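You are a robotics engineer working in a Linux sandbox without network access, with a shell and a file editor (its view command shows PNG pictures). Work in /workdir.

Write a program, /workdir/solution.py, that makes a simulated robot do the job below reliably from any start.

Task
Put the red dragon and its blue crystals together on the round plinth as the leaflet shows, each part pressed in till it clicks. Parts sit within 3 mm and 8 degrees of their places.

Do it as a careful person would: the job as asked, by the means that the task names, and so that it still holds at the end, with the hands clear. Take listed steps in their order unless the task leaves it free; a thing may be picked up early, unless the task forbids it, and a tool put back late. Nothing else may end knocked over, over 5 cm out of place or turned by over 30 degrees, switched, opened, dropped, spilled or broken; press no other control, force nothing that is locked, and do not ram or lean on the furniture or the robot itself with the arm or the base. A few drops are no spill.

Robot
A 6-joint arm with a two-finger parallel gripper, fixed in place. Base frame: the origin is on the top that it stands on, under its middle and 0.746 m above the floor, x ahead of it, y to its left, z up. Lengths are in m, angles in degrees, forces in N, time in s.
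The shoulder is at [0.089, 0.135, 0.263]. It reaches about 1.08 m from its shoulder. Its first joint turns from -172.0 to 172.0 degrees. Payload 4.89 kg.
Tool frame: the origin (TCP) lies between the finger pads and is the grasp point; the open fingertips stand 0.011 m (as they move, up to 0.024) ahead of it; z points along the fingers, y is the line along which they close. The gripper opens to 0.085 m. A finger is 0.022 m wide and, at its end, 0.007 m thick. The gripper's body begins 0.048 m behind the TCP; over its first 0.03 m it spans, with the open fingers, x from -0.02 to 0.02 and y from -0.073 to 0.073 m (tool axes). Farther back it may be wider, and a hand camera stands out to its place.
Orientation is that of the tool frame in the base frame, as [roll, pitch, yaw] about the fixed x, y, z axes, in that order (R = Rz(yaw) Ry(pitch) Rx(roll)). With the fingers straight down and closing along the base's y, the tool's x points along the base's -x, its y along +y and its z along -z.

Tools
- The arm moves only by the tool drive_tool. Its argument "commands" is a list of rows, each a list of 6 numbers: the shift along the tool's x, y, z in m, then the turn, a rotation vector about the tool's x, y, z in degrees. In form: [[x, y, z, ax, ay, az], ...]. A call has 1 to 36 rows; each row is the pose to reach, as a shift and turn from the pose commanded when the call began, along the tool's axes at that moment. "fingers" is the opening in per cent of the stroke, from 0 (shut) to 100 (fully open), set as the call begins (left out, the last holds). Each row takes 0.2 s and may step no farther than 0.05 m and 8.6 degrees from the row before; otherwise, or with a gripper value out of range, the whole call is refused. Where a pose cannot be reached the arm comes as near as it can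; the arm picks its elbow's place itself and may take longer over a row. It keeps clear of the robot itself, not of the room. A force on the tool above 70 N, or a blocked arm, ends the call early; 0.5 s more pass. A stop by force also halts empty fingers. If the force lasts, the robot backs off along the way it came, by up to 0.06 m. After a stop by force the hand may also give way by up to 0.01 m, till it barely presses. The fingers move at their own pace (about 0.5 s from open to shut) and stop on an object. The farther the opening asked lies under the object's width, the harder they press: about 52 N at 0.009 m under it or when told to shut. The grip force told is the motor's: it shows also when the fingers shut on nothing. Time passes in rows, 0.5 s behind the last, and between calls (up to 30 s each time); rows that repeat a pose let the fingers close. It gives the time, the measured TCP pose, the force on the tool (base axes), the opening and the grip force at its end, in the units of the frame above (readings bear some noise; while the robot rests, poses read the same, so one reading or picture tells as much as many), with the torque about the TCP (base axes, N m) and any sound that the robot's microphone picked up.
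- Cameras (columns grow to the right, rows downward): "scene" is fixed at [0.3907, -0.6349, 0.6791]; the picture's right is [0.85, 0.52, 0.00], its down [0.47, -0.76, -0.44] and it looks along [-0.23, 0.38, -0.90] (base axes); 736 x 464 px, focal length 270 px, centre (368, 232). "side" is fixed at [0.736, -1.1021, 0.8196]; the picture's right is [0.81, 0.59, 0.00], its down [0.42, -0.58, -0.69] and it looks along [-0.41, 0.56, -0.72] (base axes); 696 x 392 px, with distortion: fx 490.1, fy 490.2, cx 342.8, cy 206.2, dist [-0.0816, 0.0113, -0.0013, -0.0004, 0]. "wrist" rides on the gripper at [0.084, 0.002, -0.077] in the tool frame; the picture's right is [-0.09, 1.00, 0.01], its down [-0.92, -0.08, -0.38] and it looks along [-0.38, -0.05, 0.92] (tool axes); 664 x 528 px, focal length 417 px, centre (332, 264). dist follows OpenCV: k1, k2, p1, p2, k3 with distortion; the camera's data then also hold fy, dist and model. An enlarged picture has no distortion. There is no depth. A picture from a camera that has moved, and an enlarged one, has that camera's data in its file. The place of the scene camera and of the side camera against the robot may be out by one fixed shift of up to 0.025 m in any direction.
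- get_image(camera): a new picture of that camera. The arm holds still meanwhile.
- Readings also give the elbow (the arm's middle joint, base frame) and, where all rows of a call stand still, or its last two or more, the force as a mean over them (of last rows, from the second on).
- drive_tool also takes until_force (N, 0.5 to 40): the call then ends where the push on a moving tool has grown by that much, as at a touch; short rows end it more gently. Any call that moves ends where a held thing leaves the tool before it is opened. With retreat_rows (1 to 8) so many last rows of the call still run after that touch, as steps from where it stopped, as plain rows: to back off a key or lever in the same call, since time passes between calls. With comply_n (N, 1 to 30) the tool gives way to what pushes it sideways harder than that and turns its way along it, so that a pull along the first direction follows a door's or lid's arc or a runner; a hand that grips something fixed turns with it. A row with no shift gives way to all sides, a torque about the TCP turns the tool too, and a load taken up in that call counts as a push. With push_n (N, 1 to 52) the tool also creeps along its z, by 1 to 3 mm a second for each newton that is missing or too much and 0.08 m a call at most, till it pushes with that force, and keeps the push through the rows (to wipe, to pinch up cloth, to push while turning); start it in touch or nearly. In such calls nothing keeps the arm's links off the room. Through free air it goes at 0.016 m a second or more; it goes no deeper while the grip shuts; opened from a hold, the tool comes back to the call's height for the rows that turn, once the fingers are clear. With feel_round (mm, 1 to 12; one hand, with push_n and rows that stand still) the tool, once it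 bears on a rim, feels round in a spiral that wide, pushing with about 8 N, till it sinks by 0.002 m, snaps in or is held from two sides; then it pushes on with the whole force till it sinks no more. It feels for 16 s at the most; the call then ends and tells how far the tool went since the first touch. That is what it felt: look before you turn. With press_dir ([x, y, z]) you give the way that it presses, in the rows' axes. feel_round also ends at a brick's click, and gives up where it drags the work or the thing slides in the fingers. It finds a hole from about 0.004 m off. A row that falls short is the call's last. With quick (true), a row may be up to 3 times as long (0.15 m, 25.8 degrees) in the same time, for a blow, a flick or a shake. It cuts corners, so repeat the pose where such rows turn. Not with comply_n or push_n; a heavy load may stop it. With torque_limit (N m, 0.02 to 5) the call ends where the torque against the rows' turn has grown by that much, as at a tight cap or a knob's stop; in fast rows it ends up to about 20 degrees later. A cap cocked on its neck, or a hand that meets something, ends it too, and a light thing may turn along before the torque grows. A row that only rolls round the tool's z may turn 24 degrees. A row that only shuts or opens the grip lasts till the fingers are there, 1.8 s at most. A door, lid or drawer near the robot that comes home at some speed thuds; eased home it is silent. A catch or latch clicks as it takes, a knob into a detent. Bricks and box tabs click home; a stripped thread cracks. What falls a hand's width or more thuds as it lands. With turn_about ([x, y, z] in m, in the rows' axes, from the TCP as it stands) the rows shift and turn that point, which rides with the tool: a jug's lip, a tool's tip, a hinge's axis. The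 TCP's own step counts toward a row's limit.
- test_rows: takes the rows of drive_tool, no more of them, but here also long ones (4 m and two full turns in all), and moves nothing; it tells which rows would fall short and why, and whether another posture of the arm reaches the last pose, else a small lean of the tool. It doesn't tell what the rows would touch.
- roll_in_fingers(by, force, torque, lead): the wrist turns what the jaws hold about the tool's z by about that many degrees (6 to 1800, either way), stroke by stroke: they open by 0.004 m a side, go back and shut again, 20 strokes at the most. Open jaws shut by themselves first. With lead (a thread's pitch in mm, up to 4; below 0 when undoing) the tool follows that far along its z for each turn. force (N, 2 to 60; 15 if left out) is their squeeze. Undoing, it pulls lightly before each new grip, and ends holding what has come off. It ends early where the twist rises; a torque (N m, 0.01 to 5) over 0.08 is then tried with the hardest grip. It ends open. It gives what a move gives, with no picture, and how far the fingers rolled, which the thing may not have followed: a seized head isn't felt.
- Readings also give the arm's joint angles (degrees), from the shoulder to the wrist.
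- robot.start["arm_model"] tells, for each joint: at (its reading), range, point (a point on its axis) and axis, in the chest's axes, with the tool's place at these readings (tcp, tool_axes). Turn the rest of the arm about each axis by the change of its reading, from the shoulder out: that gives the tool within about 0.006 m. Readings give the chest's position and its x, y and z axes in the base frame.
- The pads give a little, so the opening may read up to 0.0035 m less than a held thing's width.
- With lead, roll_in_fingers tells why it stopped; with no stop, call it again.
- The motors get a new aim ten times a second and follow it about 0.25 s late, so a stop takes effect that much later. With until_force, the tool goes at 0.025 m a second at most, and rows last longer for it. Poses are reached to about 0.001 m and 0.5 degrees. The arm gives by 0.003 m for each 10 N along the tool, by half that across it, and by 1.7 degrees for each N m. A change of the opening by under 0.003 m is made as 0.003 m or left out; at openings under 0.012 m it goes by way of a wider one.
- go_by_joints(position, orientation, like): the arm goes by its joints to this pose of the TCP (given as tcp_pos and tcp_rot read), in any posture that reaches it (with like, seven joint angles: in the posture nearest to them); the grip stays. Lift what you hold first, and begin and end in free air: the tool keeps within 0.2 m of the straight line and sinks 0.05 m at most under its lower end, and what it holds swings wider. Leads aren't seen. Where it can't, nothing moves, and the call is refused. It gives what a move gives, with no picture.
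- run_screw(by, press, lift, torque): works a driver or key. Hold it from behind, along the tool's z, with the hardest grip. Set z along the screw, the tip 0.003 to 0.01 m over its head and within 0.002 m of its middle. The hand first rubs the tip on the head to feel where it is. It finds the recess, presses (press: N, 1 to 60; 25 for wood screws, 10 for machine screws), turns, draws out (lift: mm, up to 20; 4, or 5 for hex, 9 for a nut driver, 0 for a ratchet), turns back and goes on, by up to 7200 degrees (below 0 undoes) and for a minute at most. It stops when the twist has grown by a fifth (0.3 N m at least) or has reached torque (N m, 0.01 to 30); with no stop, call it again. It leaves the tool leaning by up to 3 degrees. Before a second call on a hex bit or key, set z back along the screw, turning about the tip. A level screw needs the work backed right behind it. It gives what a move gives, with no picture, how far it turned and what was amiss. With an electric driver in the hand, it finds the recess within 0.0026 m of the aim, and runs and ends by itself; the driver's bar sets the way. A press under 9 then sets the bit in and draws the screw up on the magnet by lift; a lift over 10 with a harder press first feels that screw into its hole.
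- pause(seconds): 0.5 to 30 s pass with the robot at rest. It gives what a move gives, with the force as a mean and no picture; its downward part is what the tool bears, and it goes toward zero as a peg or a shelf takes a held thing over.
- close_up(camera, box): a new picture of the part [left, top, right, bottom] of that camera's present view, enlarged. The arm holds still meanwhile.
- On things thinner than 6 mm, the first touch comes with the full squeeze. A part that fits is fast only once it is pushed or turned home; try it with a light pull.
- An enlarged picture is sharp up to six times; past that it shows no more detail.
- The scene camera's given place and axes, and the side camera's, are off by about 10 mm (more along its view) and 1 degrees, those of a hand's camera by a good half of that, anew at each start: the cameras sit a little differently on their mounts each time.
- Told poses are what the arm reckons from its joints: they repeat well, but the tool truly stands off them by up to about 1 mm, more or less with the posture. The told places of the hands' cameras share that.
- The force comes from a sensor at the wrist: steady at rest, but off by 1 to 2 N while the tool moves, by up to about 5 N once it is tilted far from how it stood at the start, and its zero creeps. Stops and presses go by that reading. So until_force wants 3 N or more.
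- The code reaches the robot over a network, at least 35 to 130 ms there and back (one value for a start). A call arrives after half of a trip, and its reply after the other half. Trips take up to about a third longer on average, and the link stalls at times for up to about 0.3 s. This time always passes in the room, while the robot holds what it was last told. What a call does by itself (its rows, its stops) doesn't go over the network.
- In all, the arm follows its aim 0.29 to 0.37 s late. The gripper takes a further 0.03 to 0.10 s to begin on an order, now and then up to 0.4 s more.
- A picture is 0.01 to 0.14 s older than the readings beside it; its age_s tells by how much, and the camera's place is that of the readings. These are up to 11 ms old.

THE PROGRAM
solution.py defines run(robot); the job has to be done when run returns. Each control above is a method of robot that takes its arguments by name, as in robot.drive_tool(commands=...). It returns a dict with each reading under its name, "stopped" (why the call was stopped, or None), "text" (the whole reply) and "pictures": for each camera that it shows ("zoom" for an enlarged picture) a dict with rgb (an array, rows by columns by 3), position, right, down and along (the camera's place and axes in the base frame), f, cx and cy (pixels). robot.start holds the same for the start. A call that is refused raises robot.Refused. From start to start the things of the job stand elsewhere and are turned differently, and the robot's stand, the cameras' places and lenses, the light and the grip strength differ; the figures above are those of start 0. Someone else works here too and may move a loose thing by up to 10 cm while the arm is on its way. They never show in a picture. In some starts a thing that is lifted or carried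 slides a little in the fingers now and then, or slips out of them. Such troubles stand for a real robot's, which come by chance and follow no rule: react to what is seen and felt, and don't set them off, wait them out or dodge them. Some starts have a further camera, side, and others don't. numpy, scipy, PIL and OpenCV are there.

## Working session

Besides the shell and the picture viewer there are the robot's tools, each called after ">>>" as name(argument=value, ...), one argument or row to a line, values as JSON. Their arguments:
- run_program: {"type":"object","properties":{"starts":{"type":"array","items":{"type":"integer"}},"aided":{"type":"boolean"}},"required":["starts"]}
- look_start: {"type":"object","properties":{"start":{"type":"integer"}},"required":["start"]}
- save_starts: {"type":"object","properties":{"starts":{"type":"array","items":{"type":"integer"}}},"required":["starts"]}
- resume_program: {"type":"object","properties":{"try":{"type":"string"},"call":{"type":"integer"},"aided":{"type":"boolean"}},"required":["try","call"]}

Start 0 reads:
t: 0.0
tcp_pos: [0.7491, -0.0095, 0.1553]
tcp_rot: [-180.0, 0.0, -179.9]
wrist_force: [0.0, 0.0, 0.0]
moment: [0.0, 0.0, 0.0]
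finger_gap: 0.0851
gripper_force: 0.0
joint angles: [-12.1, 35.7, 0.0, 86.9, 122.6, 90.0, -12.1]
elbow: [0.302, -0.044, 0.608]
chest position: [-0.0022, 0.0002, 0.263]
chest axes: [[1.0, 0.0007, 0.0], [-0.0007, 1.0, 0.0], [0.0, 0.0, 1.0]]
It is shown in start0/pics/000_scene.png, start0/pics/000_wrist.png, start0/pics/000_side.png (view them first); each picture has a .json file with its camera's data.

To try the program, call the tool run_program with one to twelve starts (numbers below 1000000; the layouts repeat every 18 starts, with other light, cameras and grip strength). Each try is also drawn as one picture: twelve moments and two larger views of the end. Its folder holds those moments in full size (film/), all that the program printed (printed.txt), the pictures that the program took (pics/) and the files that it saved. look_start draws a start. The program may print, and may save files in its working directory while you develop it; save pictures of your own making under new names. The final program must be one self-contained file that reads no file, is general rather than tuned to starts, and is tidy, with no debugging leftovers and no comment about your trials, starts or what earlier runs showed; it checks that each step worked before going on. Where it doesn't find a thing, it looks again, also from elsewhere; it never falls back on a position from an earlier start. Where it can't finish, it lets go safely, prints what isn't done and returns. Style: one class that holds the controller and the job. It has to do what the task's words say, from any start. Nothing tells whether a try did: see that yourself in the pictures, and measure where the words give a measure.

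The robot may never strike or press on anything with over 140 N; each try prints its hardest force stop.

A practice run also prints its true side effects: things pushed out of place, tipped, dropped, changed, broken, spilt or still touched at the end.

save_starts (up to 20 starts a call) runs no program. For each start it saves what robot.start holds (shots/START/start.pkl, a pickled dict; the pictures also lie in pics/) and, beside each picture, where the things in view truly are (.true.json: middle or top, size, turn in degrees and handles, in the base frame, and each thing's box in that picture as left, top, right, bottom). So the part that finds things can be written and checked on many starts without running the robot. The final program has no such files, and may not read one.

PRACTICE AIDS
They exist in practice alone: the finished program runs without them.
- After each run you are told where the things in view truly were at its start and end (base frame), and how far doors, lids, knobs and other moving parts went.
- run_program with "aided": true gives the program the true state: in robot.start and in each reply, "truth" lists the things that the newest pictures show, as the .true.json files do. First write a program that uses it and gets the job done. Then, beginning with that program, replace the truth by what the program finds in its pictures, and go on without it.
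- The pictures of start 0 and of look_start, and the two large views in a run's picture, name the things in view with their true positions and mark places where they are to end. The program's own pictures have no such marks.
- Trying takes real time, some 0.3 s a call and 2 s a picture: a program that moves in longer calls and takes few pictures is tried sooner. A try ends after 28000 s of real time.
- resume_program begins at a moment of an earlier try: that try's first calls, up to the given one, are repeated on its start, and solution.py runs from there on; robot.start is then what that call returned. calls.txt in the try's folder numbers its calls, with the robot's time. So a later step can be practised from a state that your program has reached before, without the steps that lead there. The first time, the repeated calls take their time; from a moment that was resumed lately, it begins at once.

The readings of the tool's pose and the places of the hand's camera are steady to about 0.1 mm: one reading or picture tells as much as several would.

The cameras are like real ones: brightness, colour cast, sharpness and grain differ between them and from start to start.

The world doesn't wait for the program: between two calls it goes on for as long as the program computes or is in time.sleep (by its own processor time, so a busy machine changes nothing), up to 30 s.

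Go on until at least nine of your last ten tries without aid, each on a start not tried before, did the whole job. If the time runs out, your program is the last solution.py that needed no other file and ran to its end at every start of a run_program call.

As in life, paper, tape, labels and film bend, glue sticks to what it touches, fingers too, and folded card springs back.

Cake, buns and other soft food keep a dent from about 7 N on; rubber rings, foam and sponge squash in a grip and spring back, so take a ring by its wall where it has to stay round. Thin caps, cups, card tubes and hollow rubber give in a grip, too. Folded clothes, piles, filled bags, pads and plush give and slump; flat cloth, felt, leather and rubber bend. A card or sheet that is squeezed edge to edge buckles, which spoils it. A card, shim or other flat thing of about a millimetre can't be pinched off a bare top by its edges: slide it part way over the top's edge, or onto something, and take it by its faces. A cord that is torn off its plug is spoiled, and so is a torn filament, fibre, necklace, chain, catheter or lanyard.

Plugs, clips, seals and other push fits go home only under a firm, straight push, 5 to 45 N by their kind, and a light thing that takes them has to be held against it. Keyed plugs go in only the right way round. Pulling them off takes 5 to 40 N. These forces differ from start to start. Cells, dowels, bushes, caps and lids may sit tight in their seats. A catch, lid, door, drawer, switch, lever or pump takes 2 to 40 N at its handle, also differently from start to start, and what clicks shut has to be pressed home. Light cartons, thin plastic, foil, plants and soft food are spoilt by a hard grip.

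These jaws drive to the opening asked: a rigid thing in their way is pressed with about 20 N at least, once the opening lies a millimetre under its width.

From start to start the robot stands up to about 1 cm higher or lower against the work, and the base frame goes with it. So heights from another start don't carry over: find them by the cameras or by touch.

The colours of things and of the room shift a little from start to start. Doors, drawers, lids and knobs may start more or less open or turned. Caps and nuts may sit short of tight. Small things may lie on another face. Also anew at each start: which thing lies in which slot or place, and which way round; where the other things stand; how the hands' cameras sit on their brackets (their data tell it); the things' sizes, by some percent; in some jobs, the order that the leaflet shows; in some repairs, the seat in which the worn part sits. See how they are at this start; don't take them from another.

```bash
cd /workdir && ls -laR . | head -50 && cat start0/pics/*.json && nproc && python3 -c "import cv2, scipy, numpy; print(cv2.__version__, scipy.__version__, numpy.__version__)"
```

```text
.:
total 16
drwxr-xr-x  4 agent agent 4096 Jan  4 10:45 .
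drwxr-xr-x 22 root  root  4096 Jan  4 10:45 ..
drwxr-xr-x  2 agent agent 4096 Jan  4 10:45 pics
drwxr-xr-x  3 agent agent 4096 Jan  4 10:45 start0

./pics:
total 8
drwxr-xr-x 2 agent agent 4096 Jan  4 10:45 .
drwxr-xr-x 4 agent agent 4096 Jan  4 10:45 ..

./start0:
total 12
drwxr-xr-x 3 agent agent 4096 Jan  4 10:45 .
drwxr-xr-x 4 agent agent 4096 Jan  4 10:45 ..
drwxr-xr-x 2 agent agent 4096 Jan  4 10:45 pics

./start0/pics:
total 1212
drwxr-xr-x 2 agent agent   4096 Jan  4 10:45 .
drwxr-xr-x 3 agent agent   4096 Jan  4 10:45 ..
-rw-r--r-- 1 agent agent    197 Jan  1  1970 000_scene.json
-rw-r--r-- 1 agent agent 443520 Jan  1  1970 000_scene.png
-rw-r--r-- 1 agent agent    277 Jan  1  1970 000_side.json
-rw-r--r-- 1 agent agent 433416 Jan  1  1970 000_side.png
-rw-r--r-- 1 agent agent    200 Jan  1  1970 000_wrist.json
-rw-r--r-- 1 agent agent 338302 Jan  1  1970 000_wrist.png
{"position": [0.3907, -0.6349, 0.6791], "right": [0.8524, 0.523, 0.0], "down": [0.4688, -0.7641, -0.4432], "along": [-0.2318, 0.3778, -0.8964], "f": 269.7, "cx": 368.0, "cy": 232.0, "age_s": 0.088}{"position": [0.736, -1.1021, 0.8196], "right": [0.8082, 0.5888, 0.0], "down": [0.4241, -0.5821, -0.6937], "along": [-0.4085, 0.5607, -0.7202], "f": 490.1, "cx": 342.8, "cy": 206.2, "fy": 490.2, "dist": [-0.0816, 0.0113, -0.0013, -0.0004, 0], "model": "radial", "age_s": 0.062}{"position": [0.6643, -0.0094, 0.2324], "right": [0.092, 0.9957, -0.0127], "down": [0.9193, -0.0801, 0.3852], "along": [0.3825, -0.0471, -0.9228], "f": 417.3, "cx": 332.0, "cy": 264.0, "age_s": 0.045}2
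4.12.0 1.16.1 2.3.5
```

View /workdir/start0/pics/000_scene.png

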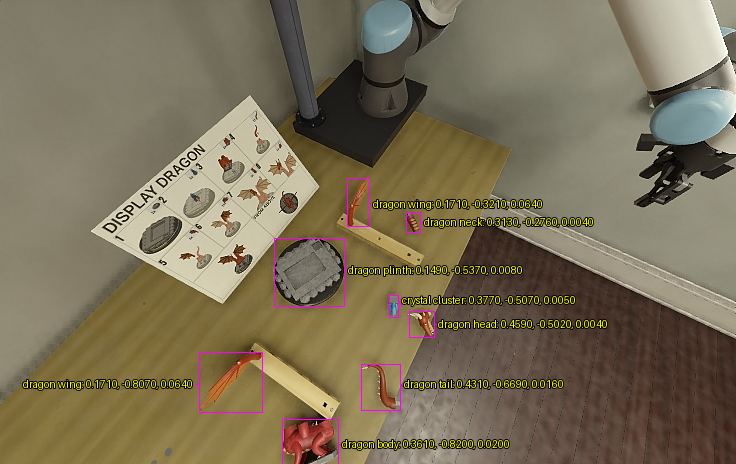

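View /workdir/start0/pics/000_wrist.png

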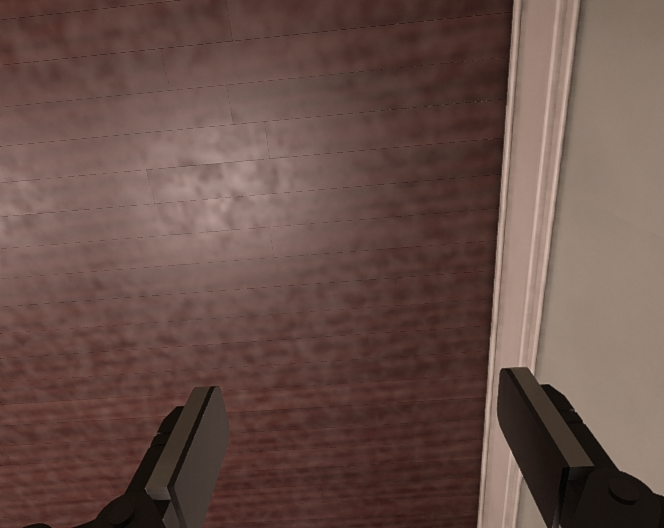

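View /workdir/start0/pics/000_side.png

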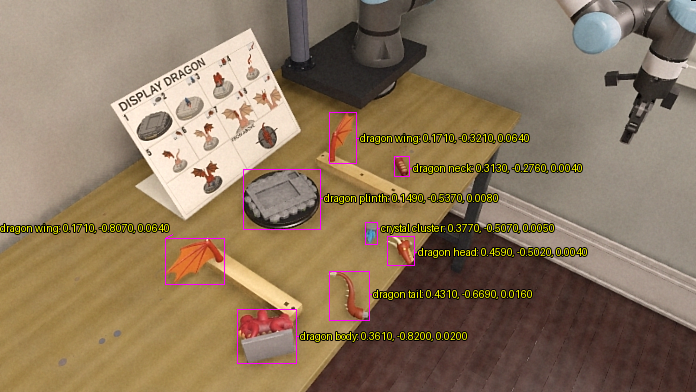

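>>> save_starts(
  starts=[0,1,2,3,4,5,6,7,8,9,10,11,12,13,14,15,16,17],
)

```text
shots/0: start.pkl, pics/000_scene.true.json, pics/000_wrist.true.json, pics/000_side.true.json
shots/1: start.pkl, pics/000_scene.true.json, pics/000_wrist.true.json, pics/000_side.true.json
shots/2: start.pkl, pics/000_scene.true.json, pics/000_wrist.true.json, pics/000_side.true.json
shots/3: start.pkl, pics/000_scene.true.json, pics/000_wrist.true.json, pics/000_side.true.json
shots/4: start.pkl, pics/000_scene.true.json, pics/000_wrist.true.json, pics/000_side.true.json
shots/5: start.pkl, pics/000_scene.true.json, pics/000_wrist.true.json, pics/000_side.true.json
shots/6: start.pkl, pics/000_scene.true.json, pics/000_wrist.true.json, pics/000_side.true.json
shots/7: start.pkl, pics/000_scene.true.json, pics/000_wrist.true.json, pics/000_side.true.json
shots/8: start.pkl, pics/000_scene.true.json, pics/000_wrist.true.json, pics/000_side.true.json
shots/9: start.pkl, pics/000_scene.true.json, pics/000_wrist.true.json, pics/000_side.true.json
shots/10: start.pkl, pics/000_scene.true.json, pics/000_wrist.true.json, pics/000_side.true.json
shots/11: start.pkl, pics/000_scene.true.json, pics/000_wrist.true.json, pics/000_side.true.json
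shots/12: start.pkl, pics/000_scene.true.json, pics/000_wrist.true.json, pics/000_side.true.json
shots/13: start.pkl, pics/000_scene.true.json, pics/000_wrist.true.json, pics/000_side.true.json
shots/14: start.pkl, pics/000_scene.true.json, pics/000_wrist.true.json, pics/000_side.true.json
shots/15: start.pkl, pics/000_scene.true.json, pics/000_wrist.true.json, pics/000_side.true.json
shots/16: start.pkl, pics/000_scene.true.json, pics/000_wrist.true.json, pics/000_side.true.json
shots/17: start.pkl, pics/000_scene.true.json, pics/000_wrist.true.json, pics/000_side.true.json
```

```bash
cd /workdir && ls shots/0 shots/0/pics && cat shots/0/pics/000_scene.true.json && echo && python3 -c "
import pickle
d=pickle.load(open('shots/0/start.pkl','rb'))
for k,v in d.items():
    if k=='pictures':
        for c,p in v.items(): print(c,{a:(b if a!='rgb' else b.shape) for a,b in p.items()})
    else: print(k,v)
"; pip list 2>/dev/null; free -g; which gcc g++ cc clang
```

```text
shots/0:
pics
start.pkl

shots/0/pics:
000_scene.json
000_scene.png
000_scene.true.json
000_side.json
000_side.png
000_side.true.json
000_wrist.json
000_wrist.png
000_wrist.true.json
{"time_s": 0.0, "things": [{"name": "dragon plinth", "centre": [0.149, -0.537, 0.008], "size": [0.178, 0.178, 0.029], "yaw": 158.0, "tilt": 0, "foot_top_z": [-0.006, 0.023], "box": [274, 238, 344, 306]}, {"name": "crystal cluster", "centre": [0.377, -0.507, 0.005], "size": [0.022, 0.022, 0.05], "yaw": 117.0, "tilt": 89, "foot_top_z": [-0.006, 0.016], "box": [389, 295, 398, 317]}, {"name": "dragon body", "centre": [0.361, -0.82, 0.02], "size": [0.059, 0.098, 0.075], "yaw": 142.0, "tilt": 98, "foot_top_z": [-0.014, 0.055], "box": [282, 419, 338, 464]}, {"name": "dragon tail", "centre": [0.431, -0.669, 0.016], "size": [0.052, 0.081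, 0.086], "yaw": 95.0, "tilt": 84, "foot_top_z": [-0.023, 0.055], "box": [361, 364, 400, 410]}, {"name": "dragon wing", "centre": [0.171, -0.807, 0.064], "size": [0.119, 0.021, 0.114], "yaw": 90.0, "tilt": 2, "foot_top_z": [0.005, 0.123], "box": [199, 352, 262, 412]}, {"name": "dragon wing", "centre": [0.171, -0.321, 0.064], "size": [0.119, 0.021, 0.114], "yaw": 90.0, "tilt": 2, "foot_top_z": [0.005, 0.123], "box": [347, 178, 369, 226]}, {"name": "dragon neck", "centre": [0.313, -0.276, 0.004], "size": [0.024, 0.03, 0.056], "yaw": -128.0, "tilt": 107, "foot_top_z": [-0.018, 0.027], "box": [406, 212, 420, 232]}, {"name": "dragon head", "centre": [0.459, -0.502, 0.004], "size": [0.025, 0.067, 0.05], "yaw": 18.0, "tilt": 74, "foot_top_z": [-0.022, 0.03], "box": [409, 311, 434, 337]}]}
stopped None
text t: 0.0
tcp_pos: [0.7491, -0.0095, 0.1553]
tcp_rot: [-180.0, 0.0, -179.9]
wrist_force: [0.0, 0.0, 0.0]
moment: [0.0, 0.0, 0.0]
finger_gap: 0.0851
gripper_force: 0.0
joint angles: [-12.1, 35.7, 0.0, 86.9, 122.6, 90.0, -12.1]
elbow: [0.302, -0.044, 0.608]
chest position: [-0.0022, 0.0002, 0.263]
chest axes: [[1.0, 0.0007, 0.0], [-0.0007, 1.0, 0.0], [0.0, 0.0, 1.0]]
t 0.0
tcp_pos [0.7491, -0.0095, 0.1553]
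tcp_rot [-180.0, 0.0, -179.9]
wrist_force [0.0, 0.0, 0.0]
moment [0.0, 0.0, 0.0]
finger_gap 0.0851
gripper_force 0.0
joint angles [-12.1, 35.7, 0.0, 86.9, 122.6, 90.0, -12.1]
elbow [0.302, -0.044, 0.608]
chest position [-0.0022, 0.0002, 0.263]
chest axes [[1.0, 0.0007, 0.0], [-0.0007, 1.0, 0.0], [0.0, 0.0, 1.0]]
scene {'position': array([ 0.3907, -0.6349,  0.6791]), 'right': array([0.8524, 0.523 , 0.    ]), 'down': array([ 0.4688, -0.7641, -0.4432]), 'along': array([-0.2318,  0.3778, -0.8964]), 'f': 269.7, 'cx': 368.0, 'cy': 232.0, 'age_s': 0.088, 'rgb': (464, 736, 3)}
wrist {'position': array([ 0.6643, -0.0094,  0.2324]), 'right': array([ 0.092 ,  0.9957, -0.0127]), 'down': array([ 0.9193, -0.0801,  0.3852]), 'along': array([ 0.3825, -0.0471, -0.9228]), 'f': 417.3, 'cx': 332.0, 'cy': 264.0, 'age_s': 0.045, 'rgb': (528, 664, 3)}
side {'position': array([ 0.736 , -1.1021,  0.8196]), 'right': array([0.8082, 0.5888, 0.    ]), 'down': array([ 0.4241, -0.5821, -0.6937]), 'along': array([-0.4085,  0.5607, -0.7202]), 'f': 490.1, 'cx': 342.8, 'cy': 206.2, 'fy': 490.2, 'dist': array([-0.0816,  0.0113, -0.0013, -0.0004,  0.    ]), 'model': 'radial', 'age_s': 0.062, 'rgb': (392, 696, 3)}
arm_model {'at': [-12.06, 35.65, 0.0, 86.94, 122.62, 89.99, -12.07], 'range': [[-170.0, 170.0], [-95.0, 112.0], [0.0, 0.0], [2.0, 164.0], [-66.0, 273.0], [-170.0, 170.0], [-175.0, 175.0]], 'point': [[0.06, 0.0, 0.0], [0.0888, 0.135, 0.0], [0.0888, 0.135, 0.0], [0.3037, -0.0449, 0.3454], [0.6267, -0.1139, 0.1342], [0.6532, 0.0103, 0.1342], [0.7511, -0.0106, 0.0343]], 'axis': [[0.0, 0.0, 1.0], [0.2089, 0.9779, 0.0], [0.0, 0.0, 0.0], [0.2089, 0.9779, 0.0], [-0.2089, -0.9779, 0.0], [-0.9779, 0.2089, -0.0006], [0.0006, 0.0001, -1.0]], 'slides': [False, False, False, False, False, False, False], 'tcp': [0.7512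, -0.0106, -0.1077], 'tool_axes': [[-1.0, -0.0002, -0.0006], [-0.0002, 1.0, 0.0001], [0.0006, 0.0001, -1.0]]}
               total        used        free      shared  buff/cache   available
Mem:               3           0           3           0           0           3
Swap:              0           0           0which: no gcc in (/usr/local/sbin:/usr/local/bin:/usr/sbin:/usr/bin:/sbin:/bin)
which: no g++ in (/usr/local/sbin:/usr/local/bin:/usr/sbin:/usr/bin:/sbin:/bin)
which: no cc in (/usr/local/sbin:/usr/local/bin:/usr/sbin:/usr/bin:/sbin:/bin)
which: no clang in (/usr/local/sbin:/usr/local/bin:/usr/sbin:/usr/bin:/sbin:/bin)
```

```bash
cd /workdir && mkdir -p v && python3 -c "
from PIL import Image
for k in range(3):
    W=Image.new('RGB',(736*2,464*3))
    for i in range(6):
        W.paste(Image.open(f'shots/{k*6+i}/pics/000_scene.png'),((i%2)*736,(i//2)*464))
    W.save(f'v/m{k}.png')
"
```

```text
(no output)
```

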